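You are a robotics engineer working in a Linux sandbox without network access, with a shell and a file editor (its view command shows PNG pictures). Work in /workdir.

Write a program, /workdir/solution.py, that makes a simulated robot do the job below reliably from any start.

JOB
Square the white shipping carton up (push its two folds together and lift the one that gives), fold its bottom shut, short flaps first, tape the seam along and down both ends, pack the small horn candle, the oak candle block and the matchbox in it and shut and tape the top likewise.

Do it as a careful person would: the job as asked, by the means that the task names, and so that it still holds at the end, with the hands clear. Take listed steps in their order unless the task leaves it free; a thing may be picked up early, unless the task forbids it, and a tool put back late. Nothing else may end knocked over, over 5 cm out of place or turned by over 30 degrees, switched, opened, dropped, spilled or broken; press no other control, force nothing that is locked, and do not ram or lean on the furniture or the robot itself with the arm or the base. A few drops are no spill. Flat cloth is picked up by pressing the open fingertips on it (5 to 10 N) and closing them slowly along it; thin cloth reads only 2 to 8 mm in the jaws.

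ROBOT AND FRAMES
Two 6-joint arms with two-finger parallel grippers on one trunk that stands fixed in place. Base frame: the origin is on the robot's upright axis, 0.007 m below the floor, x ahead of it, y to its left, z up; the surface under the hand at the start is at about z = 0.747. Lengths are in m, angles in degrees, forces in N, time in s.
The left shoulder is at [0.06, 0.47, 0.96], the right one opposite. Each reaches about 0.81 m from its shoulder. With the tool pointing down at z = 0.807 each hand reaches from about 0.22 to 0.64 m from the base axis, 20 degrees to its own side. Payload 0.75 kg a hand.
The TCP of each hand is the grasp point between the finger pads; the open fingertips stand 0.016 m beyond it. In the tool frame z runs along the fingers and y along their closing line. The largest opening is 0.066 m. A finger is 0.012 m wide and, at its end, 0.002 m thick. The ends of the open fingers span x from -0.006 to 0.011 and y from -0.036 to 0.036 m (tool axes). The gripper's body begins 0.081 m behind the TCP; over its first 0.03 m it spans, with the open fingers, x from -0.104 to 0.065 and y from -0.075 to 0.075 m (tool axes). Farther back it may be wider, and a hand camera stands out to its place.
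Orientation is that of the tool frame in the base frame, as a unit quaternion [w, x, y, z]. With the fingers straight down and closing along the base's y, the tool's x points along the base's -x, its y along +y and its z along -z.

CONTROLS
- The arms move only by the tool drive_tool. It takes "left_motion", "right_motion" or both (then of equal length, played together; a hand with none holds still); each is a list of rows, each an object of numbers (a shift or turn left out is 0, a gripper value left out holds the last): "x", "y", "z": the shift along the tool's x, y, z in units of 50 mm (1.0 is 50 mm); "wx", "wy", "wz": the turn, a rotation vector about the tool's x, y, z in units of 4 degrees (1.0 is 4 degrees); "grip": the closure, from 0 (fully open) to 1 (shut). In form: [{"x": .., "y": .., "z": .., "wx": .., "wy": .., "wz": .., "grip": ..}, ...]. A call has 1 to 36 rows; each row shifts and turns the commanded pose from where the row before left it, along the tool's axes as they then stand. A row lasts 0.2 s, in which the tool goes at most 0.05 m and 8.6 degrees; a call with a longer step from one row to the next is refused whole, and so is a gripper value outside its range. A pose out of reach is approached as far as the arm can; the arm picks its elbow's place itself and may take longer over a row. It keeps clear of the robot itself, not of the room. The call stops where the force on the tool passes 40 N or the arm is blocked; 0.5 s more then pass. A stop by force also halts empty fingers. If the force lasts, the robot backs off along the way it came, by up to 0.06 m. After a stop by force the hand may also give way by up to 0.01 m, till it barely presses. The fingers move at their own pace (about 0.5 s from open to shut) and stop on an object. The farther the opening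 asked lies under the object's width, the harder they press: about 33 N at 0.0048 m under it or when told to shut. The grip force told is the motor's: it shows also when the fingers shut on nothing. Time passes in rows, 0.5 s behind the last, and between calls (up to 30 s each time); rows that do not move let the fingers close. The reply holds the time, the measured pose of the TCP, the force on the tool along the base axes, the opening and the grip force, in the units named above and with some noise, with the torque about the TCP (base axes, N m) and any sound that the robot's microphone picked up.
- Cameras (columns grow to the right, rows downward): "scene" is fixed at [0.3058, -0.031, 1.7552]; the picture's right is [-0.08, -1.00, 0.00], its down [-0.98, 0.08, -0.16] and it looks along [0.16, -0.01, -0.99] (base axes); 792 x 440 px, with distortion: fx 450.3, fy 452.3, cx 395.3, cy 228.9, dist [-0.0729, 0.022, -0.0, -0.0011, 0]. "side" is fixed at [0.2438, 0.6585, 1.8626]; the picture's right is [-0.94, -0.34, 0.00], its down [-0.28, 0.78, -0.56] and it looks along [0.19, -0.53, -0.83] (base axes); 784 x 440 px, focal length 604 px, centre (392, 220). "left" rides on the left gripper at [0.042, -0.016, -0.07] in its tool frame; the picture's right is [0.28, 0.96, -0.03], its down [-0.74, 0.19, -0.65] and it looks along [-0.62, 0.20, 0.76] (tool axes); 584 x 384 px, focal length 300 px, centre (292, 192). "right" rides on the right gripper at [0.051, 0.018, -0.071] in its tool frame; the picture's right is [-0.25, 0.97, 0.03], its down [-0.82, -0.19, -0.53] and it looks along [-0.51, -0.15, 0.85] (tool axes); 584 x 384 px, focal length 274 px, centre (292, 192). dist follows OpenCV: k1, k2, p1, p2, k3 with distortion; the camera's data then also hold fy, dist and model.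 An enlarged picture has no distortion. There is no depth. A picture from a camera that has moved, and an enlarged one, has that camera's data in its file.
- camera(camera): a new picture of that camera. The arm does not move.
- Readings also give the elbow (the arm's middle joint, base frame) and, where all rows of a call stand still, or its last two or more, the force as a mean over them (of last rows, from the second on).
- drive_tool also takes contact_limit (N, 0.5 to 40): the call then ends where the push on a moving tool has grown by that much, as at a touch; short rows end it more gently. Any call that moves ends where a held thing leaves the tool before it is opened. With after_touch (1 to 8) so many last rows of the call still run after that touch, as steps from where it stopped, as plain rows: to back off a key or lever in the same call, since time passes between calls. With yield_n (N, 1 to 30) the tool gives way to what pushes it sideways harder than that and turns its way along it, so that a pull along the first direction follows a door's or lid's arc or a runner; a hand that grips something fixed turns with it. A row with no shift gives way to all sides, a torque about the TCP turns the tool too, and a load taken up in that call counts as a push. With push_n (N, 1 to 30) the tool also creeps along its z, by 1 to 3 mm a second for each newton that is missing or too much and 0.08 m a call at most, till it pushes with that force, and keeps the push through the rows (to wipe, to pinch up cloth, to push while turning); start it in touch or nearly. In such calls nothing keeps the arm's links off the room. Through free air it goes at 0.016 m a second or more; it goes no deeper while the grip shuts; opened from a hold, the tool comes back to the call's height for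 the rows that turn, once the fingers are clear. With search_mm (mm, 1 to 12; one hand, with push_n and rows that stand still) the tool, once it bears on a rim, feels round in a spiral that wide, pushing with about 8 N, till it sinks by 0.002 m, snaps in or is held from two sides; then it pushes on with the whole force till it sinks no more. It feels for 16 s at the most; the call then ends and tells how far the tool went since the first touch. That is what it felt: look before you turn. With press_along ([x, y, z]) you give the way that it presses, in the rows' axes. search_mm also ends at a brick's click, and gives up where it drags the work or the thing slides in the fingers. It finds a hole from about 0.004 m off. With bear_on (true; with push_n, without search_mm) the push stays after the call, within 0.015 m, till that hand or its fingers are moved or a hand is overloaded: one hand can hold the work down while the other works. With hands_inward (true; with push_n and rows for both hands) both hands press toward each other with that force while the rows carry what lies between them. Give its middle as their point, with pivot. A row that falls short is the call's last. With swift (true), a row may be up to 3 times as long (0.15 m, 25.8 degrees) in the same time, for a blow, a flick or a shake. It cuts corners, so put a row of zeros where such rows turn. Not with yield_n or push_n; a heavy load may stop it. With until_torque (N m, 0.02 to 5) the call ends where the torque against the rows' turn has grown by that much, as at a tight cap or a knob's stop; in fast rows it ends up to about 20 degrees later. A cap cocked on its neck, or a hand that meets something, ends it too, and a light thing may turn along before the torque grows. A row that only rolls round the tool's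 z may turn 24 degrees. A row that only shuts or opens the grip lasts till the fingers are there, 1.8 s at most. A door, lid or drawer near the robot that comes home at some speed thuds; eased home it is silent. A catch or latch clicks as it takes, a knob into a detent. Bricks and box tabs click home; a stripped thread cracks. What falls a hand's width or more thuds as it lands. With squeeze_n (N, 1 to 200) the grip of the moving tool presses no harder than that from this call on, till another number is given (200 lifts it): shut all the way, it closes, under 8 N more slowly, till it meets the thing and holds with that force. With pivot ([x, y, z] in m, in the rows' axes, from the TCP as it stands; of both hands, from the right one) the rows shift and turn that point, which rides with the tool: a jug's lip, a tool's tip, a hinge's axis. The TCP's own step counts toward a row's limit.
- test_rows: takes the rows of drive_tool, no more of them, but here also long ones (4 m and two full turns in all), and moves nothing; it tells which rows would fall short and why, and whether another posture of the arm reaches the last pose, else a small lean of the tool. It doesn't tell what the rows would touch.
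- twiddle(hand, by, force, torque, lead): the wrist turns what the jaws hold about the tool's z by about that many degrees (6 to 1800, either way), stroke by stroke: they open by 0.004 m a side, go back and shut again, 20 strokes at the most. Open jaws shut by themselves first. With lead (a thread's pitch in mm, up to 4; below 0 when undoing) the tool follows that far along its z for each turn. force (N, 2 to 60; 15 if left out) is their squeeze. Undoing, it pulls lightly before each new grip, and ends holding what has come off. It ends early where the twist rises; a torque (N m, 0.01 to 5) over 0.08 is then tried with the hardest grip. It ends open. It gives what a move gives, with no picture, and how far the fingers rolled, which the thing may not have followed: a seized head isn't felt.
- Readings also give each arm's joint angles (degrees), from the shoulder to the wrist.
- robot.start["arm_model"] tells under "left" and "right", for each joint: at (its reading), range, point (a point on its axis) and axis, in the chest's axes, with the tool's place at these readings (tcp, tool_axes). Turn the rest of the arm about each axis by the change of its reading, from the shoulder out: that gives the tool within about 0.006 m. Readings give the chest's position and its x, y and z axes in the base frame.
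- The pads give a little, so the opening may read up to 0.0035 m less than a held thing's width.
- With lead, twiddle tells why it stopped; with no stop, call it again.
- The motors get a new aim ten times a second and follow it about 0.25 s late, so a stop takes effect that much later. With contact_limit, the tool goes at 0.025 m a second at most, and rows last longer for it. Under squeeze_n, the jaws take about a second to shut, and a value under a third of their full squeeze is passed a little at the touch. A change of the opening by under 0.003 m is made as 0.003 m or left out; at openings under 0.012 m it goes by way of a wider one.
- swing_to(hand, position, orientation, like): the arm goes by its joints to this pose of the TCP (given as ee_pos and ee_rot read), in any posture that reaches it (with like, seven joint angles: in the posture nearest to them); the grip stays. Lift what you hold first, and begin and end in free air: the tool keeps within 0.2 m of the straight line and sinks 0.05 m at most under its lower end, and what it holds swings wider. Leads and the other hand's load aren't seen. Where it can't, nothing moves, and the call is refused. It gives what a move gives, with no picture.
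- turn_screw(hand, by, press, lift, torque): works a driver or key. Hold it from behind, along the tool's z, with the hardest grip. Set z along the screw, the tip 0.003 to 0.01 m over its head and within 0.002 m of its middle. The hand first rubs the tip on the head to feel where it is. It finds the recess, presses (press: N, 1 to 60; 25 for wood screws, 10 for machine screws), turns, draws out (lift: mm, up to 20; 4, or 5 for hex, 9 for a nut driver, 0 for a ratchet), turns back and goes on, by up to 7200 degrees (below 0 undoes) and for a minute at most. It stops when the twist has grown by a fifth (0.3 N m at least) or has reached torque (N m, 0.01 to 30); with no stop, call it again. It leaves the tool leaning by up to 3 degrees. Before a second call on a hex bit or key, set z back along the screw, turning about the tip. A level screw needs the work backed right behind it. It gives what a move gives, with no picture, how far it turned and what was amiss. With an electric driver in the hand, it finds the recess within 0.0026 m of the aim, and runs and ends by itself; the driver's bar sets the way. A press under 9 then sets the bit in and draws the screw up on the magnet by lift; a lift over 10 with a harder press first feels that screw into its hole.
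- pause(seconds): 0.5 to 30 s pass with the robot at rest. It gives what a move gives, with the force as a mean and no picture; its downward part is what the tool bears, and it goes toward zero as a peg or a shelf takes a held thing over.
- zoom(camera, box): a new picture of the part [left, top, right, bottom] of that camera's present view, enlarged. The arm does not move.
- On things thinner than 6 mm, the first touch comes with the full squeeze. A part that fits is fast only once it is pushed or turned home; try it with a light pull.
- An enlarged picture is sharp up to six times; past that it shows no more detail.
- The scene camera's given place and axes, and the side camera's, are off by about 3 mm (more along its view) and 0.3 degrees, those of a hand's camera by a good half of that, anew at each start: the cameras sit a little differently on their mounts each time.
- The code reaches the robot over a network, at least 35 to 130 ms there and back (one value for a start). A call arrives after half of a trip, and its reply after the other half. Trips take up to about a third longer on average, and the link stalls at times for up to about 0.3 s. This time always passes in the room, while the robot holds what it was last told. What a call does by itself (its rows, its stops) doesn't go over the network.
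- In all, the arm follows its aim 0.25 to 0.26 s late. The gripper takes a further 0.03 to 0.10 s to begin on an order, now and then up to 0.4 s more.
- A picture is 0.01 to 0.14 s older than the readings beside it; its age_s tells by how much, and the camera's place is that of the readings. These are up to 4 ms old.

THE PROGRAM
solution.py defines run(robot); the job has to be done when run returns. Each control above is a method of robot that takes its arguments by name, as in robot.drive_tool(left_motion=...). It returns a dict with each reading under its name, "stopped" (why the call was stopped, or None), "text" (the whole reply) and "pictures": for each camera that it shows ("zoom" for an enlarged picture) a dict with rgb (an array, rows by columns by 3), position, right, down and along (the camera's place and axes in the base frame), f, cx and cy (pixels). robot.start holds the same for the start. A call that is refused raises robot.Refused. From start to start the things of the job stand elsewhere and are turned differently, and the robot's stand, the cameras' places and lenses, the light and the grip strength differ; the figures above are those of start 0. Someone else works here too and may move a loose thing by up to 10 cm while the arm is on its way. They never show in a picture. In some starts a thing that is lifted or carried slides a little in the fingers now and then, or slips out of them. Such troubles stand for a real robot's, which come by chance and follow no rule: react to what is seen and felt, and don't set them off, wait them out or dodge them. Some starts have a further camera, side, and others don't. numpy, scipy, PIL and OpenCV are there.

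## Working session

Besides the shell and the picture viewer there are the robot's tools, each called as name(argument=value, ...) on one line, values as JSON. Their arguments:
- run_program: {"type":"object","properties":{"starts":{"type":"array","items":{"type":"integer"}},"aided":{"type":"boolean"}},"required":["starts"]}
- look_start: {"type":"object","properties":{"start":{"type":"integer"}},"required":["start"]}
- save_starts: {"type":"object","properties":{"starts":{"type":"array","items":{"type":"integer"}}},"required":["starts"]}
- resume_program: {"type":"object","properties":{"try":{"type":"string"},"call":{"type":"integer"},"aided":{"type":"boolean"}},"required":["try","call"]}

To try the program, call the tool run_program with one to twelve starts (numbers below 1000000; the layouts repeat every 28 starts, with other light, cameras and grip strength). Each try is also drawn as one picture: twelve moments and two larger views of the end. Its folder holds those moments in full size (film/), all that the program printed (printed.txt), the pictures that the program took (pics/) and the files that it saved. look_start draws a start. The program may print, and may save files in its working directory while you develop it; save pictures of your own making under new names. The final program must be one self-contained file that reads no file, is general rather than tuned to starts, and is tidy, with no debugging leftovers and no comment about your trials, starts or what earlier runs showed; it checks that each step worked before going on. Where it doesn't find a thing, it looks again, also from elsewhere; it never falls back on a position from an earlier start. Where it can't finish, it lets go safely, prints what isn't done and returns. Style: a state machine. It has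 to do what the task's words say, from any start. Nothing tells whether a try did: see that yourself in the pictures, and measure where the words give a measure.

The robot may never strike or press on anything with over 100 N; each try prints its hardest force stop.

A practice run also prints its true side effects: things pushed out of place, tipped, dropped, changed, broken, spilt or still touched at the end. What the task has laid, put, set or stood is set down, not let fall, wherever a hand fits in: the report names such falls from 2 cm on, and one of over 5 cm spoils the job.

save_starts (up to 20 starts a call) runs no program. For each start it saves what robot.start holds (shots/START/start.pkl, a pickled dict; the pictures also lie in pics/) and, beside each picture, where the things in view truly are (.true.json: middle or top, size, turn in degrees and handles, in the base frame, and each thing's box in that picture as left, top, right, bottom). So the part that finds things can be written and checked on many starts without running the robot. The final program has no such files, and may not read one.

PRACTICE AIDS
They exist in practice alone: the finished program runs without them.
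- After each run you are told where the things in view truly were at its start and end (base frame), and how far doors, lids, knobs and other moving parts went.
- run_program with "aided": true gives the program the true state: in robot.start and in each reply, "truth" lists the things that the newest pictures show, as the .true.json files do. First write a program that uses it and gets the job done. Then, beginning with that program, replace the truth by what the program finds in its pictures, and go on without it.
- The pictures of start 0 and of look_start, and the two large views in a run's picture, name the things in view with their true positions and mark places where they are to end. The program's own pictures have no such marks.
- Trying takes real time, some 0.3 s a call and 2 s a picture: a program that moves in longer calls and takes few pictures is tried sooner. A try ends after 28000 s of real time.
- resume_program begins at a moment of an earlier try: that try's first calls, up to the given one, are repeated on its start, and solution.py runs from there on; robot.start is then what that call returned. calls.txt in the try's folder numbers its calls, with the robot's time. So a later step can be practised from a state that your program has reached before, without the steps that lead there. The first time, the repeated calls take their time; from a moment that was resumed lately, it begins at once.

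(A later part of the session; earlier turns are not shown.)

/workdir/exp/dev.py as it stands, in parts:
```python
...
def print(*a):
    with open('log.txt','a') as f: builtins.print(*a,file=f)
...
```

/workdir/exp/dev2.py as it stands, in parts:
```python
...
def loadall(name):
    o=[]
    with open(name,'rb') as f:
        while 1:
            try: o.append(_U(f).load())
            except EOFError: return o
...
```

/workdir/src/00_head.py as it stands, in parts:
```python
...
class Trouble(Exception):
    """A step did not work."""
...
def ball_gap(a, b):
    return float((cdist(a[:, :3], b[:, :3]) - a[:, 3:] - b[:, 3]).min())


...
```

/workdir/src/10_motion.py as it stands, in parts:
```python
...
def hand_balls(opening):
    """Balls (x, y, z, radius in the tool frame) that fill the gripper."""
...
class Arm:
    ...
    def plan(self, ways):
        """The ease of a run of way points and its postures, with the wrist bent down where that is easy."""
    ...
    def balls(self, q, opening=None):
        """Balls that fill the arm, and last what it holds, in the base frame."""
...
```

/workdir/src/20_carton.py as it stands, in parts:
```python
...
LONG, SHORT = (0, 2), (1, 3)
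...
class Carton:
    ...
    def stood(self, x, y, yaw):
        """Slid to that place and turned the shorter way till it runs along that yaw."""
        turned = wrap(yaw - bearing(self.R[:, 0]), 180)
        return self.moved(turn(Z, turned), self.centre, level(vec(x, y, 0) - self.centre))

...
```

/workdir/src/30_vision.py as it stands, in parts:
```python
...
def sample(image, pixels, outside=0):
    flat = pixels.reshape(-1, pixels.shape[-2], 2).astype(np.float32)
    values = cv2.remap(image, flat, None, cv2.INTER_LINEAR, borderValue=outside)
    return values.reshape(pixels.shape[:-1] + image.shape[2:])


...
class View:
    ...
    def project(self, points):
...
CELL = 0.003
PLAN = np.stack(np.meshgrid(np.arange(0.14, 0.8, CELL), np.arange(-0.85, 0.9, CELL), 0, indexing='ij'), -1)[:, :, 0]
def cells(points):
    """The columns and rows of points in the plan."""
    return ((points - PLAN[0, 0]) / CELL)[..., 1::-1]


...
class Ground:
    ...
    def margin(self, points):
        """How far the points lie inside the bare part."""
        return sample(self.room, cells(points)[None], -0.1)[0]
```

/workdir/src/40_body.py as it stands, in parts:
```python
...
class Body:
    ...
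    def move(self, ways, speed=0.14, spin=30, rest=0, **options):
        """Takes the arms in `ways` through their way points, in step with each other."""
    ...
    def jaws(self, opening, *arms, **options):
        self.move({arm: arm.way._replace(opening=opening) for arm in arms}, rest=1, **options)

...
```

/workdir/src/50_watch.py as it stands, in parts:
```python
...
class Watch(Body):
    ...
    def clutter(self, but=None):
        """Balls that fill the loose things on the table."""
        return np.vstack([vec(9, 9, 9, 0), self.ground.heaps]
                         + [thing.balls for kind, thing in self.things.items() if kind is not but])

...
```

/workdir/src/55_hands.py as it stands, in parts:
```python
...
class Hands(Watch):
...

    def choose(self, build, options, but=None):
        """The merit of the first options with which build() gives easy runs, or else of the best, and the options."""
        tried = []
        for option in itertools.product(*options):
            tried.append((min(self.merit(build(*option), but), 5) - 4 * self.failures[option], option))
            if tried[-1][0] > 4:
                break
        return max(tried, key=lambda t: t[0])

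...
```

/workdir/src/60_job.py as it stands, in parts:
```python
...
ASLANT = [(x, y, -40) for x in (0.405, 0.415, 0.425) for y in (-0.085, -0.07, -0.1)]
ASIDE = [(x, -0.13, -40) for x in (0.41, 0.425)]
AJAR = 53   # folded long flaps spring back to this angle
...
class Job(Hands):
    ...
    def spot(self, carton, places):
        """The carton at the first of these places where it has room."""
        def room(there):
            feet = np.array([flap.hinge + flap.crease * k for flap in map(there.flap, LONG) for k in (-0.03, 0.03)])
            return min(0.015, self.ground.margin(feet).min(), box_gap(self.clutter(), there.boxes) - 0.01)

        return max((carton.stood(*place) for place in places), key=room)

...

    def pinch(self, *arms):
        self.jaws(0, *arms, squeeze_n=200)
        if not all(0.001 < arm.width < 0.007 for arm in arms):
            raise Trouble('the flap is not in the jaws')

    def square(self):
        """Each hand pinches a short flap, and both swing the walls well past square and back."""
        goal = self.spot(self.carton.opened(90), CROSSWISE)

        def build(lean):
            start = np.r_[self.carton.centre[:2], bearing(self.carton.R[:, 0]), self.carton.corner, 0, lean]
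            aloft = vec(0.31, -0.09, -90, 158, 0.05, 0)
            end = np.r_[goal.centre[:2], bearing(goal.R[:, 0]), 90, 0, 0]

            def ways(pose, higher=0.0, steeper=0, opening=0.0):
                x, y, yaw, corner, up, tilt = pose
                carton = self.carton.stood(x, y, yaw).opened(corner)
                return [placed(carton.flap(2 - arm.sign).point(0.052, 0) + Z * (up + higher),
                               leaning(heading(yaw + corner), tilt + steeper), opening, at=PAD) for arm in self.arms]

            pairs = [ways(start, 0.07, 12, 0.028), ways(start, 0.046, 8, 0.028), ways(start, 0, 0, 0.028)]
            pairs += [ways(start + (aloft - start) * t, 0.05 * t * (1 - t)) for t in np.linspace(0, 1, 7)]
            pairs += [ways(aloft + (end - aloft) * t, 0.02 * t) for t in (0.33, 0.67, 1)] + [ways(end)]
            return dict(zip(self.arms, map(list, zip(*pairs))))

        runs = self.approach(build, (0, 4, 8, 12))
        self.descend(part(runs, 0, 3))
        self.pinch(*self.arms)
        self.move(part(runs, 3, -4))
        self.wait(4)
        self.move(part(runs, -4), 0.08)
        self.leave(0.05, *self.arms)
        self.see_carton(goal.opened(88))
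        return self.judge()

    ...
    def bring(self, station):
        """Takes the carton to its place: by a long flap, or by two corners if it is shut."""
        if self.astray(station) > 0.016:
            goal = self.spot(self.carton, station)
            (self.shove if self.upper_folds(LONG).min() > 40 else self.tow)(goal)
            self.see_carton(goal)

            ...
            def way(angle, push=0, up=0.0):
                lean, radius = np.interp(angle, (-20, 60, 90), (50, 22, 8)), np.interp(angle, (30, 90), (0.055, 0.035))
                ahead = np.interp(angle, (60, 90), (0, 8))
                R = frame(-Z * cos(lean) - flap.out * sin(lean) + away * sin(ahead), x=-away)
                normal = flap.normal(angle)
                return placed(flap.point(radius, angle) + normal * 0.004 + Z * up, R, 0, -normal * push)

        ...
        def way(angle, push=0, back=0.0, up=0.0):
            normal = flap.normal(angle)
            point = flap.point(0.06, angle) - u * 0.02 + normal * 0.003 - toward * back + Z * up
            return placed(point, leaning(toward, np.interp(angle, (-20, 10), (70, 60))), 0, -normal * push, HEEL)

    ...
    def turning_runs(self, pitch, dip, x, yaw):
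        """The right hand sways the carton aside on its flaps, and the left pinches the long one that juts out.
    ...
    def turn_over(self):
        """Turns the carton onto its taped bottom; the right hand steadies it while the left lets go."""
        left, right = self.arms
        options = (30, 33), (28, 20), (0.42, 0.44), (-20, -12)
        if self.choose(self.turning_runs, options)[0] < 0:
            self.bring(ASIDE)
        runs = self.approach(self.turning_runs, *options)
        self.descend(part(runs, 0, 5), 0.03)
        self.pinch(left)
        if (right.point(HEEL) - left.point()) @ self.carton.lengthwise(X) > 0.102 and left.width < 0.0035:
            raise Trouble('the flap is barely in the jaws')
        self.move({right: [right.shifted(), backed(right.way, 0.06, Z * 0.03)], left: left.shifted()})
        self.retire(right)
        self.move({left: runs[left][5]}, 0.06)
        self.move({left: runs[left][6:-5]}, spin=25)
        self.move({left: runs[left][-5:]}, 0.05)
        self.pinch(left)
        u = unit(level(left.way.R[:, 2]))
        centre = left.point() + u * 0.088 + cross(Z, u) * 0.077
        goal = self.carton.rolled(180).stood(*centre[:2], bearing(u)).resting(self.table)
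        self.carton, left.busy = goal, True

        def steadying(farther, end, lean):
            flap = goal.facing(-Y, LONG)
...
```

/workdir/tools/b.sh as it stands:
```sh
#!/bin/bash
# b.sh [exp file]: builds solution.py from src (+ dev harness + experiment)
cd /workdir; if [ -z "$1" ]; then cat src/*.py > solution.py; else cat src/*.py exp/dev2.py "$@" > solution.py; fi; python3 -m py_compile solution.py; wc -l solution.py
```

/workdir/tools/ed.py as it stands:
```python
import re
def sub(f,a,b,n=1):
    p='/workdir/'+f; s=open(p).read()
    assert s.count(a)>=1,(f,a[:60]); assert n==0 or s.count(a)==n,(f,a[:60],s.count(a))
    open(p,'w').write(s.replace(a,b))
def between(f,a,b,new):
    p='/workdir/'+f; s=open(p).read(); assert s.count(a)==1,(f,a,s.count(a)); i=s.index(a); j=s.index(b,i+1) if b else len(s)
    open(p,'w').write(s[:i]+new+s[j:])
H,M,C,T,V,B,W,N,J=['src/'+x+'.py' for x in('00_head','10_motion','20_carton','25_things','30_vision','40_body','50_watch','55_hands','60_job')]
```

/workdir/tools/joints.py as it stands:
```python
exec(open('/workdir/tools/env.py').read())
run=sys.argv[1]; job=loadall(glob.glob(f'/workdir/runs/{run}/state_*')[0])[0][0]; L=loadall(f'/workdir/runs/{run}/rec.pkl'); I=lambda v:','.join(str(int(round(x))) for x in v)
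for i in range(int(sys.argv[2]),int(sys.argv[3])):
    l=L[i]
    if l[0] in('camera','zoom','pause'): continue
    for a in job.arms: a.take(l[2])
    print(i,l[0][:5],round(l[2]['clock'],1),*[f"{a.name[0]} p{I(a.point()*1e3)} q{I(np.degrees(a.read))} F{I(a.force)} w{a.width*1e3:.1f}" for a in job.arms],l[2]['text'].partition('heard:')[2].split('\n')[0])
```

View /workdir/v/a.jpg

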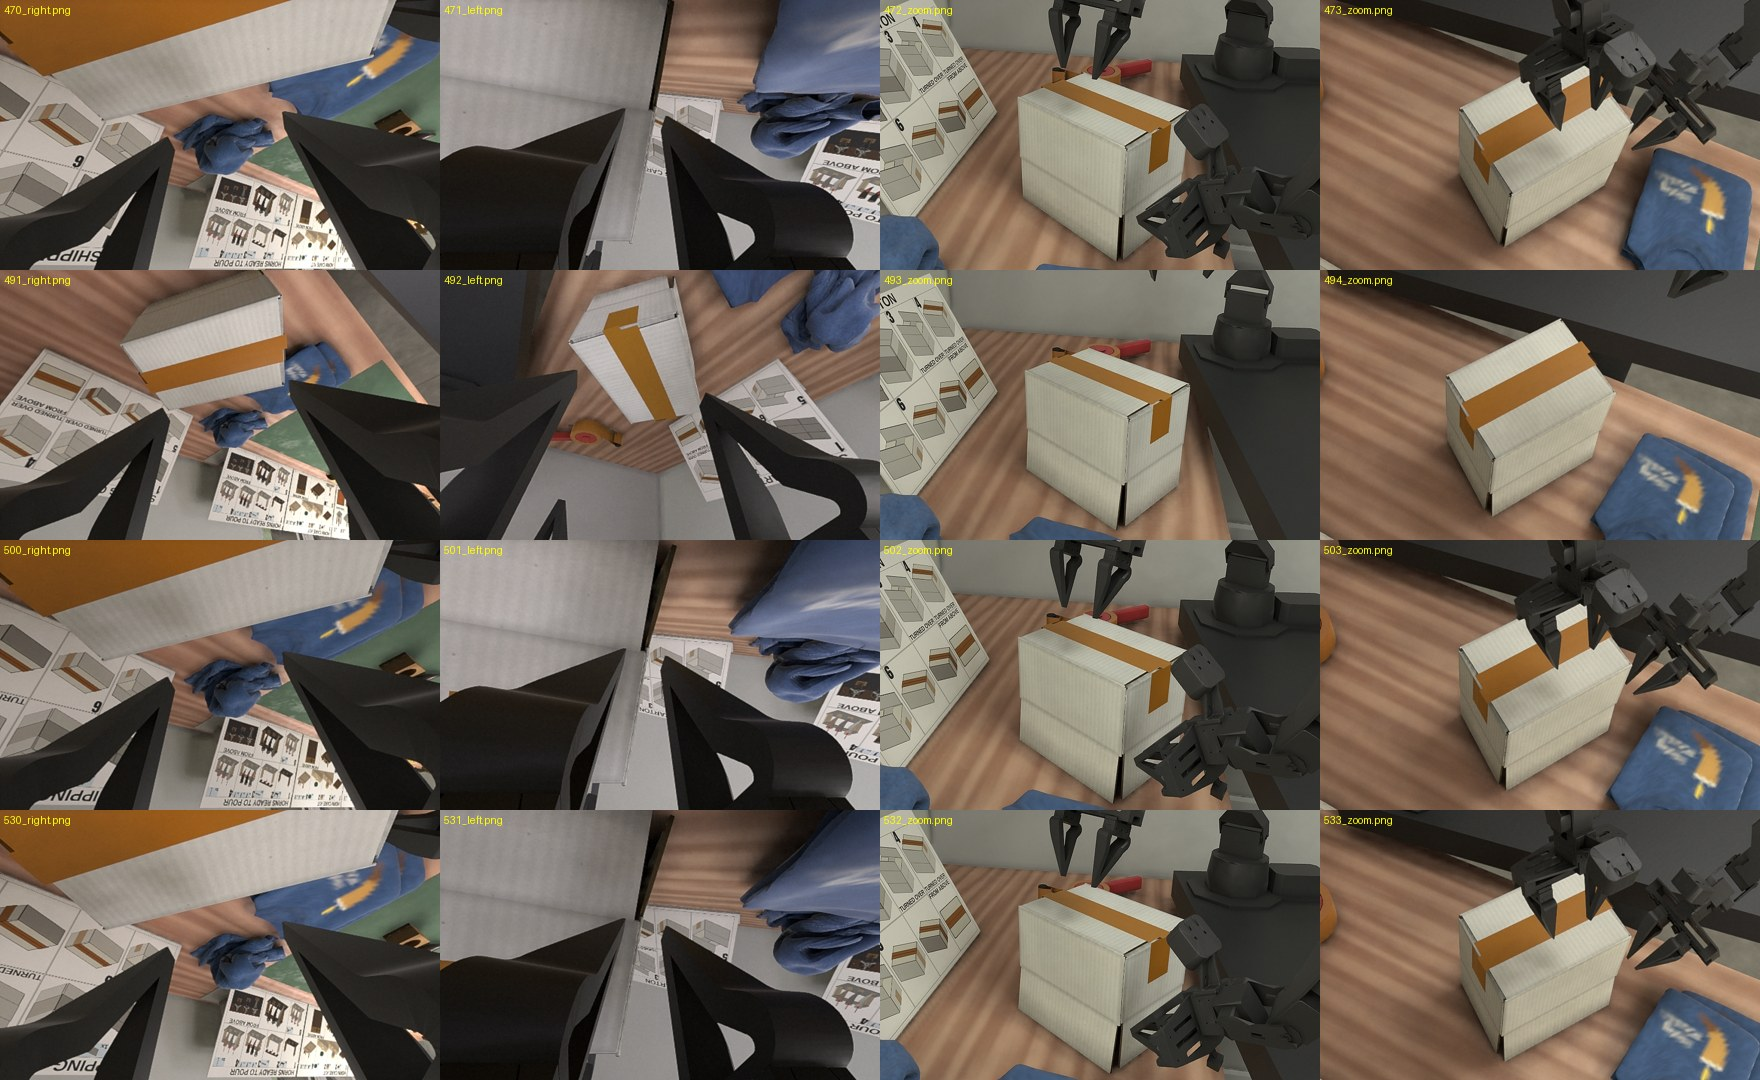

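```bash
cd /workdir && sed -i 's/ F{I(a.force)}/ F{I(l[2][a.name+"_ft_force"])}/' tools/joints.py && sed -i "s/F{I(l\[2\]\[a.name+\"_ft_force\"\])}/F{I(l[2][a.name+'_ft_force'])}/" tools/joints.py && echo "film_turn_over stop_flare" > exp/aid.txt && bash tools/b.sh exp/j1.py && python3 tools/smoke.py 3 | tail -1
```

```text
2637 solution.py
```

run_program(starts=[335,363], aided=true)

```text
start 335: the program ran to its end; ended at 889 s after 617 calls; force stops 0; side effects: none; picture: runs/080_start335/film.png
truly, at the start (base frame, m): white shipping carton middle [0.51, -0.206, 0.747], turned -104.0 degrees; small horn candle middle [0.335, -0.006, 0.759], turned 93.0 degrees; white shipping carton inside top [0.467, -0.196, 0.824], turned -104.0 degrees; oak candle block middle [0.512, -0.02, 0.764], turned 62.0 degrees; matchbox middle [0.618, -0.061, 0.756], turned 133.0 degrees; folded blue t-shirt middle [0.408, 0.186, 0.776], turned -96.0 degrees; folded blue t-shirt middle [0.419, 0.189, 0.755], turned -98.0 degrees; white shipping carton back wall middle [0.475, -0.352, 0.756], turned to 178.0 degrees (shut 90.0, open 0.0); white shipping carton back bottom flap middle [0.388, -0.331, 0.756], turned to 0.0 degrees (shut 90.0, open 0.0); white shipping carton back top flap middle [0.561, -0.373, 0.756], turned to 0.0 degrees (shut 90.0, open 0.0); white shipping carton front bottom flap middle [0.424, -0.185, 0.747], turned to -0.0 degrees (shut 90.0, open 0.0); white shipping carton left wall middle [0.518, -0.172, 0.753], turned to 2.0 degrees (shut 90.0, open 0.0); white shipping carton left bottom flap middle [0.436, -0.152, 0.753], turned to 0.0 degrees (shut 90.0, open 0.0); white shipping carton front top flap middle [0.596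, -0.227, 0.747], turned to -0.0 degrees (shut 90.0, open 0.0); white shipping carton left top flap middle [0.601, -0.192, 0.753], turned to 0.0 degrees (shut 90.0, open 0.0); red tape gun middle [0.366, -0.597, 0.774], turned 32.0 degrees
truly, at the end (base frame, m): white shipping carton middle [0.313, -0.202, 0.871], turned -40.0 degrees; small horn candle middle [0.456, 0.58, 0.759], turned 86.0 degrees; white shipping carton inside top [0.362, -0.143, 0.916], turned -40.0 degrees; oak candle block middle [0.434, 0.453, 0.764], turned 0.0 degrees; matchbox middle [0.555, 0.465, 0.756], turned -91.0 degrees; white shipping carton right bottom flap middle [0.422, -0.19, 0.918], turned to 90.0 degrees (shut 90.0, open 0.0); white shipping carton right wall middle [0.451, -0.216, 0.871], turned to 87.5 degrees (shut 90.0, open 0.0); white shipping carton front bottom flap middle [0.337, -0.172, 0.922], turned to 90.2 degrees (shut 90.0, open 0.0); white shipping carton back bottom flap middle [0.391, -0.117, 0.922], turned to 90.3 degrees (shut 90.0, open 0.0); white shipping carton right top flap middle [0.45, -0.216, 0.786], turned to 0.0 degrees (shut 90.0, open 0.0); red tape gun middle [0.365, -0.596, 0.774], turned 32.0 degrees; white shipping carton front top flap middle [0.316, -0.198, 0.783], turned to 7.0 degrees (shut 90.0, open 0.0); white shipping carton left bottom flap middle [0.306, -0.099, 0.918], turned to 90.0 degrees (shut 90.0, open 0.0); folded blue t-shirt middle [0.435, 0.2, 0.755], turned -102.0 degrees; white shipping carton back wall middle [0.416, -0.088, 0.871], turned to 92.5 degrees (shut 90.0, open 0.0); folded blue t-shirt middle [0.439, 0.154, 0.776], turned -106.0 degrees
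truly, parts that move: white shipping carton back wall turns from 90 (shut) to 0 (open) degrees: 178 at the start, 45 to 178 on the way, 92.5 at the end; white shipping carton back bottom flap turns from 90 (shut) to 0 (open) degrees: 0 at the start, -7.2 to 90.3 on the way, 90.3 at the end; white shipping carton back top flap turns from 90 (shut) to 0 (open) degrees: 0 at the start, -20.1 to 2 on the way, -7.6 at the end; white shipping carton front bottom flap turns from 90 (shut) to 0 (open) degrees: -0 at the start, -1.2 to 90.3 on the way, 90.2 at the end; white shipping carton left wall turns from 90 (shut) to 0 (open) degrees: 2 at the start, 2 to 135 on the way, 87.5 at the end; white shipping carton left bottom flap turns from 90 (shut) to 0 (open) degrees: 0 at the start, -0.6 to 145.3 on the way, 90 at the end; white shipping carton front top flap turns from 90 (shut) to 0 (open) degrees: -0 at the start, -0 to 19 on the way, 7 at the end; white shipping carton left top flap turns from 90 (shut) to 0 (open) degrees: 0 at the start, -0.5 to 2 on the way, 1.2 at the end
Not done: packing the horn candle, packing the candle block, packing the matchbox, shutting and taping the top

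start 363: the program ran to its end; ended at 864 s after 561 calls; force stops 0; side effects: none; picture: runs/080_start363/film.png
truly, at the start (base frame, m): white shipping carton middle [0.51, -0.207, 0.747], turned -104.0 degrees; small horn candle middle [0.335, -0.006, 0.759], turned 93.0 degrees; white shipping carton inside top [0.467, -0.196, 0.824], turned -104.0 degrees; oak candle block middle [0.512, -0.021, 0.764], turned 62.0 degrees; matchbox middle [0.618, -0.061, 0.756], turned 133.0 degrees; white shipping carton back bottom flap middle [0.388, -0.331, 0.756], turned to 0.0 degrees (shut 90.0, open 0.0); white shipping carton front bottom flap middle [0.424, -0.186, 0.747], turned to -0.0 degrees (shut 90.0, open 0.0); white shipping carton left bottom flap middle [0.436, -0.152, 0.753], turned to 0.0 degrees (shut 90.0, open 0.0); white shipping carton right bottom flap middle [0.384, -0.366, 0.75], turned to -0.0 degrees (shut 90.0, open 0.0); white shipping carton back wall middle [0.475, -0.352, 0.756], turned to 178.0 degrees (shut 90.0, open 0.0); white shipping carton left wall middle [0.518, -0.173, 0.753], turned to 2.0 degrees (shut 90.0, open 0.0); white shipping carton back top flap middle [0.561, -0.373, 0.756], turned to 0.0 degrees (shut 90.0, open 0.0); white shipping carton left top flap middle [0.601, -0.193, 0.753], turned to 0.0 degrees (shut 90.0, open 0.0); white shipping carton front top flap middle [0.596, -0.228, 0.747], turned to -0.0 degrees (shut 90.0, open 0.0); red tape gun middle [0.366, -0.598, 0.774], turned 32.0 degrees
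truly, at the end (base frame, m): white shipping carton middle [0.444, 0.032, 0.798], turned -20.0 degrees; small horn candle middle [0.462, 0.578, 0.759], turned 89.0 degrees; white shipping carton inside top [0.417, -0.04, 0.753], turned -20.0 degrees; oak candle block middle [0.481, 0.429, 0.764], turned 25.0 degrees; matchbox middle [0.51, 0.671, 0.756], turned 156.0 degrees; white shipping carton left top flap middle [0.315, -0.003, 0.883], turned to 0.1 degrees (shut 90.0, open 0.0); white shipping carton back top flap middle [0.397, -0.116, 0.886], turned to -1.1 degrees (shut 90.0, open 0.0); white shipping carton front top flap middle [0.443, 0.029, 0.886], turned to 3.7 degrees (shut 90.0, open 0.0); white shipping carton left wall middle [0.315, -0.003, 0.798], turned to 87.4 degrees (shut 90.0, open 0.0); white shipping carton back wall middle [0.397, -0.115, 0.798], turned to 92.6 degrees (shut 90.0, open 0.0); white shipping carton right top flap middle [0.526, -0.08, 0.883], turned to 0.1 degrees (shut 90.0, open 0.0); white shipping carton left bottom flap middle [0.352, -0.015, 0.751], turned to 89.9 degrees (shut 90.0, open 0.0); folded blue t-shirt middle [0.408, 0.186, 0.776], turned -96.0 degrees; white shipping carton front bottom flap middle [0.431, -0.004, 0.747], turned to 90.2 degrees (shut 90.0, open 0.0); white shipping carton back bottom flap middle [0.41, -0.079, 0.747], turned to 90.2 degrees (shut 90.0, open 0.0); folded blue t-shirt middle [0.419, 0.189, 0.755], turned -98.0 degrees
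truly, parts that move: white shipping carton back bottom flap turns from 90 (shut) to 0 (open) degrees: 0 at the start, -7.4 to 90.3 on the way, 90.2 at the end; white shipping carton front bottom flap turns from 90 (shut) to 0 (open) degrees: -0 at the start, -3.5 to 90.3 on the way, 90.2 at the end; white shipping carton left bottom flap turns from 90 (shut) to 0 (open) degrees: 0 at the start, -4.3 to 148.6 on the way, 89.9 at the end; white shipping carton right bottom flap turns from 90 (shut) to 0 (open) degrees: -0 at the start, -0.4 to 149.1 on the way, 89.9 at the end; white shipping carton back wall turns from 90 (shut) to 0 (open) degrees: 178 at the start, 45 to 178 on the way, 92.6 at the end; white shipping carton left wall turns from 90 (shut) to 0 (open) degrees: 2 at the start, 2 to 135 on the way, 87.4 at the end; white shipping carton back top flap turns from 90 (shut) to 0 (open) degrees: 0 at the start, -11.5 to 5.6 on the way, -1.1 at the end; white shipping carton left top flap turns from 90 (shut) to 0 (open) degrees: 0 at the start, -0.5 to 2.5 on the way, 0.1 at the end
```

```bash
cd /workdir && for s in 335 363; do echo == $s; grep flat runs/080_start$s/log.txt; awk '/turn_over/{f=1} f' runs/080_start$s/log.txt | sed 's/th8[0-9] \[ *90 *90 *90 *90//' | head -$([ $s = 335 ] && echo 52 || echo 16) | cut -c1-200; done; ls runs/080_start335 | grep turn
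```

```text
== 335
58 t73 flat [ 491 -280  751] y-104 th2 [0 0 0 0 0 0 0 0] off [-1 -1  0] table 0.7445 ['scene', 'side']
430 t729 turn_over
433 t733   film [405 -84 871] y-41   0  0  1  0] [-0. -0.  1.] [([393, -30, 1132], 0.0201), ([497, -214, 1000], 0.0657)]
437 t739   film [405 -84 871] y-41   2  0  1  0] [-0.  0.  1.] [([345, 54, 831], 0.0201), ([497, -214, 1000], 0.0657)]
440 t742   film [405 -84 871] y-41   2  0  1  0] [-0.  0.  1.] [([345, 54, 831], 0.0201), ([440, -41, 984], 0.0597)]
448 t745   film [405 -84 871] y-41   0  0  1  0] [-0. -0.  1.] [([351, 48, 775], 0.0201), ([442, -41, 943], 0.0597)]
451 t746   film [405 -84 871] y-41   0  0  1  0] [-0. -0.  1.] [([352, 46, 774], 0.0201), ([441, -40, 940], 0.0597)]
454 t747   film [405 -84 871] y-41   0  0  1  0] [-0. -0.  1.] [([355, 47, 776], 0.0201), ([443, -42, 939], 0.0597)]
457 t751   film [ 399 -115  869] y-43  17  0 -8  2] [-0.01 -0.01  1.  ] [([365, 12, 759], 0.0198), ([436, -76, 924], 0.0584)]
460 t752   film [ 399 -113  870] y-44  16  0 -8  1] [-0.01 -0.01  1.  ] [([381, 18, 760], 0.0), ([437, -75, 924], 0.0587)]
460 t752 TROUBLE the flap is not in the jaws ['pinch']
460 t752 recover
475 t769  see [ 396 -110  871] y-43   4  0 -5  0] 0.62/241 d[0 0 0] r[0 0 0] c-0 f[0 0 0 0]
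475 t769 turn_over
478 t774   film [ 396 -109  871] y-43   4  0 -5  0] [0. 0. 1.] [([355, 51, 888], 0.0201), ([298, -155, 1110], 0.0657)]
482 t777   film [ 396 -109  871] y-43   4  0 -5  0] [0. 0. 1.] [([346, 36, 832], 0.0201), ([298, -155, 1110], 0.0657)]
485 t779   film [ 396 -110  871] y-43   1  0 -5  0] [0. 0. 1.] [([346, 35, 833], 0.0201), ([435, -67, 984], 0.0597)]
493 t782   film [ 396 -110  871] y-43   4  0 -5  0] [0. 0. 1.] [([351, 29, 776], 0.0201), ([435, -68, 941], 0.0597)]
496 t783   film [ 396 -110  871] y-43   4  0 -5  0] [0. 0. 1.] [([353, 27, 774], 0.0198), ([435, -68, 940], 0.0597)]
499 t784   film [ 396 -110  871] y-43   4  0 -5  0] [0. 0. 1.] [([355, 28, 775], 0.0198), ([435, -68, 940], 0.0597)]
502 t788   film [ 379 -129  868] y-43   18   0 -19   2] [0. 0. 1.] [([382, 3, 759], 0.0198), ([417, -90, 922], 0.0597)]
505 t790   film [ 379 -128  868] y-44   17   0 -19   2] [0. 0. 1.] [([381, 1, 758], 0.0089), ([417, -89, 922], 0.0597)]
505 t790 TROUBLE the flap is not in the jaws ['pinch']
505 t790 recover
520 t806  see [ 383 -121  871] y-44   6  0 -7  1] 0.60/244 d[1 0 0] r[0 0 0] c0 f[0 0 0 0]
520 t806 turn_over
523 t809   film [ 383 -121  871] y-44   6  0 -7  1] [-0.  0.  1.] [([271, 15, 957], 0.0201), ([290, -178, 1110], 0.0657)]
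527 t812   film [ 383 -121  871] y-44   6  0 -7  1] [-0.  0.  1.] [([339, 27, 832], 0.0201), ([290, -178, 1110], 0.0657)]
530 t814   film [ 383 -121  871] y-44   3  0 -7  1] [0. 0. 1.] [([339, 27, 832], 0.0201), ([421, -80, 986], 0.0597)]
538 t817   film [ 383 -121  871] y-44   6  0 -7  1] [-0.  0.  1.] [([343, 21, 774], 0.0201), ([422, -79, 940], 0.0597)]
541 t818   film [ 383 -121  871] y-44   6  0 -7  1] [-0.  0.  1.] [([346, 20, 774], 0.0201), ([422, -79, 939], 0.0597)]
544 t819   film [ 383 -121  871] y-44   6  0 -7  1] [-0.  0.  1.] [([345, 19, 774], 0.0201), ([423, -80, 940], 0.0597)]
547 t823   film [ 366 -140  868] y-44   19   0 -19   2] [-0.  0.  1.] [([369, -7, 761], 0.0198), ([405, -102, 922], 0.0597)]
550 t825   film [ 366 -139  868] y-45   18   0 -18   2] [0. 0. 1.] [([368, -10, 761], 0.0086), ([405, -101, 922], 0.0597)]
550 t825 TROUBLE the flap is not in the jaws ['pinch']
550 t825 recover
565 t841  see [ 374 -134  871] y-41   6  0 -7  1] 0.61/242 d[0 0 0] r[0 0 0] c0 f[-1  0  0  0]
565 t841 turn_over
568 t844   film [ 374 -134  871] y-41   6  0 -7  1] [0. 0. 1.] [([202, -52, 1006], 0.0201), ([276, -191, 1111], 0.0657)]
572 t848   film [ 374 -134  871] y-41   6  0 -7  1] [-0.  0.  1.] [([320, 10, 831], 0.0201), ([276, -191, 1111], 0.0657)]
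575 t850   film [ 374 -134  871] y-41   6  0 -7  1] [-0.  0.  1.] [([321, 10, 831], 0.0201), ([411, -90, 987], 0.0597)]
583 t853   film [ 374 -134  871] y-41   6  0 -7  1] [-0.  0.  1.] [([328, 6, 773], 0.0201), ([411, -89, 942], 0.0597)]
586 t854   film [ 374 -134  871] y-41   6  0 -7  1] [-0.  0.  1.] [([329, 4, 774], 0.0201), ([412, -92, 939], 0.0597)]
589 t855   film [ 374 -134  871] y-41   6  0 -7  1] [-0.  0.  1.] [([329, 5, 774], 0.0201), ([411, -91, 939], 0.0597)]
592 t859   film [ 356 -154  868] y-41   19   0 -20   2] [-0.  0.  1.] [([354, -21, 761], 0.0201), ([393, -113, 921], 0.0597)]
595 t861   film [ 357 -152  868] y-42   18   0 -19   2] [-0. -0.  1.] [([353, -24, 761], 0.0092), ([394, -112, 922], 0.0597)]
595 t861 TROUBLE the flap is not in the jaws ['pinch']
595 t861 recover
610 t878  see [ 363 -146  871] y-40   7  0 -8  1] 0.60/241 d[1 0 0] r[0 0 0] c-0 f[-1  0  0  0]
610 t878 give_up
616 t889 END
== 363
58 t76 flat [ 489 -278  751] y-104 th2 [0 0 0 0 0 0 0 0] off [-3  1  0] table 0.7447 ['scene', 'side']
442 t767 turn_over
445 t769   film [404 -84 871] y-40 th87 [90 91 90 90  1  0  1  0] [-0.  0.  1.] [([280, 17, 1091], 0.0657), ([438, -206, 982], 0.066)]
448 t771   film [404 -84 871] y-40 th87 [90 91 90 90  1  0  1  0] [-0.  0.  1.] [([372, 40, 984], 0.0657), ([437, -207, 982], 0.066)]
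456 t775   film [404 -84 871] y-40 th87 [90 91 90 90  1  0  1  0] [-0.  0.  1.] [([372, 39, 943], 0.0657), ([436, -207, 942], 0.066)]
459 t776   film [404 -84 871] y-40 th87 [90 91 90 90  1  0  1  0] [-0.  0.  1.] [([371, 39, 941], 0.0657), ([438, -209, 940], 0.066)]
462 t777   film [404 -84 871] y-40 th87 [90 91 90 90  1  0  1  0] [-0.  0.  1.] [([371, 39, 941], 0.0657), ([437, -210, 940], 0.066)]
465 t784   film [ 410 -127  871] y-39 th87 [90 91 90 90  1  0  1  0] [ 0. -0.  1.] [([378, -7, 979], 0.0657), ([443, -255, 980], 0.066)]
468 t786   film [ 410 -127  871] y-39 th87 [90 91 90 90  1  0  1  0] [ 0. -0.  1.] [([265, 19, 1039], 0.0657), ([443, -255, 980], 0.066)]
471 t788   film [ 410 -127  871] y-39 th87 [90 91 90 90  1 -2  1  0] [-0.  0.  1.] [([265, 20, 1038], 0.0657), ([285, -204, 1107], 0.066)]
476 t790  see [ 410 -127  871] y-39 th87 [90 91 90 90  1 -2  1  0] 0.62/209 d[0 1 0] r[0 0 0] c0 f[ 0 -1  0  0]
479 t793   film [ 410 -127  871] y-39 th87 [90 91 90 90  1 -2  1  0] [-0.  0.  1.] [([229, -52, 996], 0.0204), ([285, -205, 1107], 0.066)]
483 t796   film [ 410 -127  871] y-39 th87 [90 91 90 90  1 -2  1  0] [ 0. -0.  1.] [([345, 10, 834], 0.0204), ([285, -205, 1107], 0.066)]
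486 t799   film [ 410 -127  871] y-39 th87 [90 91 90 90  2 -2  1  0] [0. 0. 1.] [([346, 10, 834], 0.0204), ([445, -84, 986], 0.06)]
494 t802   film [ 410 -127  871] y-39 th87 [90 91 90 90  2 -2  1  0] [0. 0. 1.] [([355, 5, 772], 0.0204), ([446, -83, 942], 0.06)]
497 t803   film [ 410 -127  871] y-39 th87 [90 91 90 90  2 -2  1  0] [0. 0. 1.] [([356, 4, 774], 0.0204), ([446, -83, 942], 0.06)]
500 t808   film [ 399 -154  870] y-40 th87 [ 90  91  90  90  16  -2 -12   2] [-0.01 -0.    1.  ] [([380, -19, 762], 0.0196), ([433, -113, 923], 0.0592)]
state_430_turn_over_728.7.pkl
state_475_turn_over_769.4.pkl
state_520_turn_over_806.1.pkl
state_565_turn_over_841.3.pkl
```

```bash
cd /workdir && cat tools/env.py | cut -c1-200; cat > /tmp/g.py <<'E'
exec(open('/workdir/tools/env.py').read())
ims=[]
for run in('080_start335','080_start363'):
    f=sorted(glob.glob(f'/workdir/runs/{run}/state_*turn_over*'))[0]; job=loadall(f)[0][0]
    options = (30, 33), (28, 20), (0.42, 0.44), (-20, -12)
    m,o=job.choose(job.turning_runs,options); runs=job.turning_runs(*o); arm=job.left
    path=arm.plan(runs[arm])[1]; B=[arm.balls(q,w.opening) for q,w in zip(path,runs[arm])]
    print(run,m,o,[round(1e3*ball_gap(b[7:],job.ground.heaps)) for b in B[:6]])
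    views=next(s[2] for s in loadall(f'/workdir/runs/{run}/sights.pkl') if s[0]=='tape' and s[1]=='see')
    v=[v for v in views if v.carrier is not None and isinstance(v.carrier,Stand)]; v=max(v,key=lambda v:v.eye[2])
    im=sample(v.rgb,v.project(PLAN+Z*(job.table+.04))); k=4; im=cv2.resize(im,None,fx=k,fy=k)
    for b in job.ground.heaps: cv2.circle(im,(cells(b[:3])*k).astype(int).tolist(),3,(255,255,0),-1)
    for bb in B[2:5:2]:
        for b in bb[14:]:
            if b[2]-b[3]<job.table+.055: cv2.circle(im,(cells(b[:3])*k).astype(int).tolist(),int(b[3]/CELL*k),(255,0,0) if b[2]-b[3]<job.table+.04 else (0,255,0),1)
    print(np.round(np.sort((B[4][14:,2]-B[4][14:,3]-job.table)*1e3)).astype(int)[[0]],np.round((B[4][34:,2]-B[4][34:,3]-job.table)*1e3).astype(int))
    ims.append(im[:600,1000:1600])
cv2.imwrite('/workdir/v/a.jpg',np.hstack(ims)[...,::-1])
E
python3 /tmp/g.py; grep -A12 -m1 '"folded blue' shots/27/pics/000_scene.true.json | tr -d '\n ' | cut -c1-400
```

```text
import builtins,glob,pickle,sys,time,os,json
for _f in sorted(glob.glob('/workdir/src/*.py')): exec(compile(open(_f).read(),_f,'exec'))
np.set_printoptions(precision=4,suppress=True,linewidth=200)
def draw(v,shapes,scale=1,tag='',crop=None):
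    im=cv2.resize(np.ascontiguousarray(v.rgb[...,::-1]),None,fx=scale,fy=scale,interpolation=cv2.INTER_CUBIC); v.place()
    for c in cv2.findContours(cv2.resize((v.free<.5).astype(np.uint8),im.shape[1::-1]),0,2)[0]: cv2.polylines(im,[c],1,(255,0,255),1)
    for s,col in zip(shapes,[(0,255,0),(0,255,255),(255,255,0),(0,0,255),(255,0,0)]*3):
        st=s.outline(v.eye); ok=s.visible(st,v.eye)
        for p in v.project(st[ok])[:,::2].reshape(-1,2): cv2.circle(im,tuple(((p+.5)*scale-.5).round().astype(int).tolist()),0 if scale<1.4 else 1,col,-1)
    if crop:
        c=(v.project(shapes[0].centre)+.5)*scale; im=cv2.getRectSubPix(im,(crop,crop),tuple(np.clip(c,0,3000).tolist()))
    cv2.putText(im,tag,(2,12),0,.45,(0,255,255)); return im
def mont(ims,cols,size=None,out='/workdir/v/a.jpg'):
    size=size or ims[0].shape[1::-1]; ims=[cv2.resize(i,size,interpolation=cv2.INTER_AREA) for i in ims]; ims+=[ims[0]*0]*(-len(ims)%cols)
    cv2.imwrite(out,np.vstack([np.hstack(ims[i:i+cols]) for i in range(0,len(ims),cols)]),[1,93])
exec(compile(open('/workdir/exp/dev2.py').read(),'/workdir/exp/dev2.py','exec')); log=print
LAY=pickle.load(open('/workdir/shots/lay.pkl','rb'))
def start(s): return type('R',(),dict(start=pickle.load(open(f'/workdir/shots/{s}/start.pkl','rb'))))
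def rect(v,O,e1,e2,r1,r2,res,dots=True):
    g1,g2=np.meshgrid(np.arange(r1[0],r1[1],res),np.arange(r2[0],r2[1],res)); v.place()
    im=np.ascontiguousarray(sample(v.rgb,v.project(O+g1[...,None]*e1+g2[...,None]*e2))[...,::-1])
    for a in range(int(np.ceil(r1[0]*100)),int(r1[1]*100)+1):
        for b in range(int(np.ceil(r2[0]*100)),int(r2[1]*100)+1):
            if dots: cv2.circle(im,(round((a/100-r1[0])/res),round((b/100-r2[0])/res)),3 if a==b==0 else 1 if a%5==b%5==0 else 0,(255,255,0),-1)
    return im
def survey(s,run='044'): return loadall(glob.glob(f'/workdir/runs/{run}_start{s}/survey.pkl')[0])[0]
def truth0(s):
    T={t['name']:t for t in LAY[s%28]['things']}
    if os.path.exists('/workdir/shots/more.pkl'): T=dict(pickle.load(open('/workdir/shots/more.pkl','rb')).get(s%28,{}),**T)
    return T
SURV=[('044',s) for s in (2,5,12,13,14,17,19,26)]+[('045',s) for s in (40,41,42,33)]
def offset(b,s): return level(b.carton.centre-LAY[s%28]['flat'][0]-.185*LAY[s%28]['flat'][1])
class Dev(Job): pass
def replay_survey(run):
    f=f'/workdir/runs/{run}/survey2.pkl'
    if not os.path.exists(f):
        j=loadall(sorted(glob.glob(f'/workdir/runs/{run}/state_*'),key=lambda f:int(f.split('state_')[1].split('_')[0]))[0])[0][0]
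        L=loadall(f'/workdir/runs/{run}/rec.pkl'); n=int([l for l in open(f'/workdir/runs/{run}/log.txt') if ' flat ' in l][0].split()[0])
        car=dict(j.stands,left=j.left,right=j.right); j.survey=[]
        for name,k,r in L[:n+1]:
            if 'left_ee_pos' in r:
                for a in j.arms: a.take(r)
            if name in('start','camera'): j.survey+=[View(p,car[c],j.arms) for c,p in unpack(r)['pictures'].items() if name=='start' or c==k['camera']]
        dump(j,f)
    return loadall(f)[0]
080_start335 4.733682606311435 (30, 28, 0.42, -20) [54, 11, 5, 5, 6, 30]
[10] [ 67  67  67  67  53  53  53  53  76  76  76  44  44  44 138 138 150 150 122  10  10  64  71  89]
080_start363 -10.10447280340048 (33, 28, 0.42, -20) [55, 5, -1, -1, -10, 25]
[14] [ 71  71  71  71  58  58  58  58  80  80  80  49  49  49 142 142 153 153 127  15  15  69  78  99]
```

View /workdir/v/a.jpg

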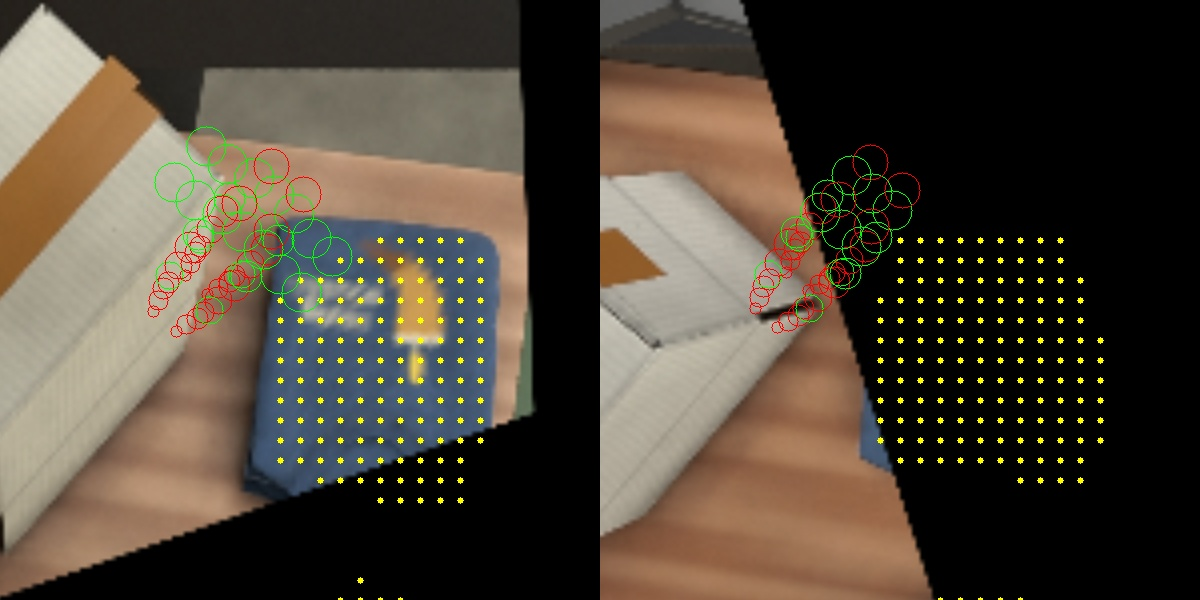

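```bash
cd /workdir && cat > /tmp/g2.py <<'E'
exec(open('/workdir/tools/env.py').read())
for f in sorted(glob.glob('/workdir/runs/0[78][0-9]_start*/state_*turn_over*')):
    run=f.split('/')[3]; job=loadall(f)[0][0]; job.failures=Counter(); n=int(f.split('state_')[1].split('_')[0])
    options = (30, 33), (28, 20), (0.42, 0.44), (-20, -12)
    def gap():
        m,o=job.choose(job.turning_runs,options); runs=job.turning_runs(*o); arm=job.left
        path=arm.plan(runs[arm])[1]; return round(m),min([round(1e3*ball_gap(arm.balls(q,w.opening)[7:],job.clutter())) for q,w in zip(path,runs[arm])] or [-99])
    a=gap(); job.carton=job.spot(job.carton,ASIDE); b=gap()
    L=loadall(f'/workdir/runs/{run}/rec.pkl'); w=[l[2]['left_width'] for l in L[n+1:] if l[1].get('squeeze_n')==200][:2]
    print(run,int(run.split('start')[1])%28,a,b,w,end=' | ')
E
timeout 550 python3 /tmp/g2.py
```

```text
071_start221 25 (5, 125) (5, 173) [0.0042, 0.0031] | 071_start223 27 (-20, -20) (5, 12) [0.0049, 0.0038] | 071_start227 3 (5, 22) (5, 56) [0.0048, 0.0034] | 071_start228 4 (-2, -2) (5, 13) [0.0046, 0.0034] | 071_start246 22 (5, 157) (5, 200) [0.0048, 0.0034] | 071_start248 24 (5, 61) (5, 93) [0.0051, 0.0035] | 071_start257 5 (-2, -2) (5, 14) [0.0035, 0.0023] | 075_start315 7 (5, 90) (5, 131) [0.0053, 0.0032] | 075_start316 8 (5, 152) (5, 195) [0.0047, 0.0034] | 075_start317 9 (5, 81) (5, 116) [0.0051, 0.0031] | 075_start318 10 (5, 33) (5, 70) [0.0049, 0.0034] | 075_start319 11 (5, 113) (5, 152) [0.0046, 0.0032] | 075_start320 12 (5, 13) (5, 44) [0.0054, 0.0038] | 075_start321 13 (5, 44) (5, 82) [0.0039, 0.0027] | 078_start322 14 (5, 57) (5, 99) [0.0053, 0.0035] | 078_start323 15 (5, 14) (5, 45) [0.004, 0.0029] | 078_start324 16 (5, 36) (5, 70) [0.0042, 0.0032] | 078_start325 17 (5, 60) (5, 100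) [0.0054, 0.0037] | 078_start326 18 (5, 99) (5, 141) [0.0049, 0.0035] | 078_start327 19 (5, 96) (5, 131) [0.0051, 0.0031] | 078_start328 20 (5, 82) (5, 127) [0.0048, 0.003] | 080_start335 27 (5, 5) (5, 17) [0.0, 0.0139] | 080_start335 27 (5, 9) (5, 14) [0.0089, 0.0241] | 080_start335 27 (5, 12) (5, 13) [0.0086, 0.0238] | 080_start335 27 (5, 24) (5, 13) [0.0092, 0.0238] | 080_start363 27 (-10, -10) (5, 13) [0.004, 0.0027] | 
```

```bash
cd /workdir && cat > /tmp/g3.py <<'E'
exec(open('/workdir/tools/env.py').read())
for run in ('071_start223','071_start228','071_start257','080_start363'):
    job=loadall(sorted(glob.glob(f'/workdir/runs/{run}/state_*turn_over*'))[0])[0][0]; job.failures=Counter(); C=job.carton
    options = (30, 33), (28, 20), (0.42, 0.44), (-20, -12)
    print(run,end=' ')
    for pl in [(.41,-.13,-40),(.41,-.145,-40),(.4,-.14,-40),(.4,-.155,-40),(.4,-.13,-33),(.41,-.13,-33),(.4,-.12,-28)]:
        job.carton=T=C.stood(*pl); m,o=job.choose(job.turning_runs,options); runs=job.turning_runs(*o); arm=job.left
        e,path=arm.plan(runs[arm]); feet=np.array([f.hinge+f.crease*k for f in map(T.flap,LONG) for k in(-.03,.03)])
        print((round(m),round(e),min([round(1e3*ball_gap(arm.balls(q,w.opening)[7:],job.clutter())) for q,w in zip(path,runs[arm])] or [-99]),round(1e3*job.ground.margin(feet).min())),end=' ')
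    print()
E
timeout 550 python3 /tmp/g3.py
```

```text
071_start223 (5, 13, 12, 149) (5, 12, 16, 162) (5, 12, 19, 152) (5, 11, 25, 152) (5, 10, 24, 146) (5, 10, 19, 146) (2, 9, 29, 136) 
071_start228 (5, 12, 13, 117) (5, 11, 21, 117) (5, 11, 19, 107) (5, 10, 29, 107) (5, 9, 34, 112) (5, 9, 26, 122) (3, 8, 38, 117) 
071_start257 (5, 12, 14, 138) (5, 11, 22, 138) (5, 11, 20, 128) (5, 10, 30, 130) (5, 9, 34, 133) (5, 9, 29, 143) (0, 7, 38, 133) 
080_start363 (5, 12, 13, 152) (5, 11, 21, 162) (5, 12, 18, 152) (5, 10, 28, 153) (5, 9, 28, 149) (4, 10, 21, 149) (1, 8, 35, 138) 
```

```bash
cd /workdir && cat > /tmp/e.py <<'E'
exec(open('/workdir/tools/ed.py').read())
sub(J,"ASIDE = [(x, -0.13, -40) for x in (0.41, 0.425)]","ASIDE = [(x, -0.145, -38) for x in (0.405, 0.42)]")
between(J,"    def pinch(self, *arms):","    def square(self)",'''    def pinch(self, *arms, slant=0.0):
        """Shuts the jaws on flaps; one that stands aslant keeps them farther open."""
        self.jaws(0, *arms, squeeze_n=200)
        if not all(0.001 < arm.width < 0.007 + slant for arm in arms):
            raise Trouble('the flap is not in the jaws')

''')
sub(J,"""        if self.choose(self.turning_runs, options)[0] < 0:
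            self.bring(ASIDE)
""","""        merit, option = self.choose(self.turning_runs, options)
        if merit < 0 or min(map(self.headroom, self.turning_runs(*option)[left])) < 0.02:
            self.bring(ASIDE)
""")
sub(J,"""        self.pinch(left)
        if (right""","""        self.pinch(left, slant=0.007)
        if (right""")
sub(J,"""        self.move({left: runs[left][5]}, 0.06)
""","""        self.move({left: runs[left][5]}, 0.06)
        self.pinch(left, slant=0.007)
""")
sub(N,"    def choose(self, build, options, but=None):",'''    def headroom(self, way):
        """How far a hand at this way point stays from what lies on the table."""
        balls = hand_balls(way.opening)
        return ball_gap(np.c_[way.p + balls[:, :3] @ way.R.T, balls[:, 3]], self.clutter())

    def choose(self, build, options, but=None):''')
E
python3 /tmp/e.py; bash tools/b.sh; python3 tools/smoke2.py 3 | tail -2;  echo "film_turn_over stop_flare" > exp/aid.txt; bash tools/b.sh exp/j1.py; grep -n " 769.4 s\| 728.7 s\| 841.3 s" runs/080_start335/calls.txt
```

```text
2464 solution.py
The carton is packed, shut and taped.
hash 8648bb33ec4a8f1faa684d319147e7c4
2645 solution.py
429:429 728.7 s pause
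430:430 728.7 s camera
471:471 769.4 s pause
561:561 841.3 s pause
562:562 841.3 s camera
```

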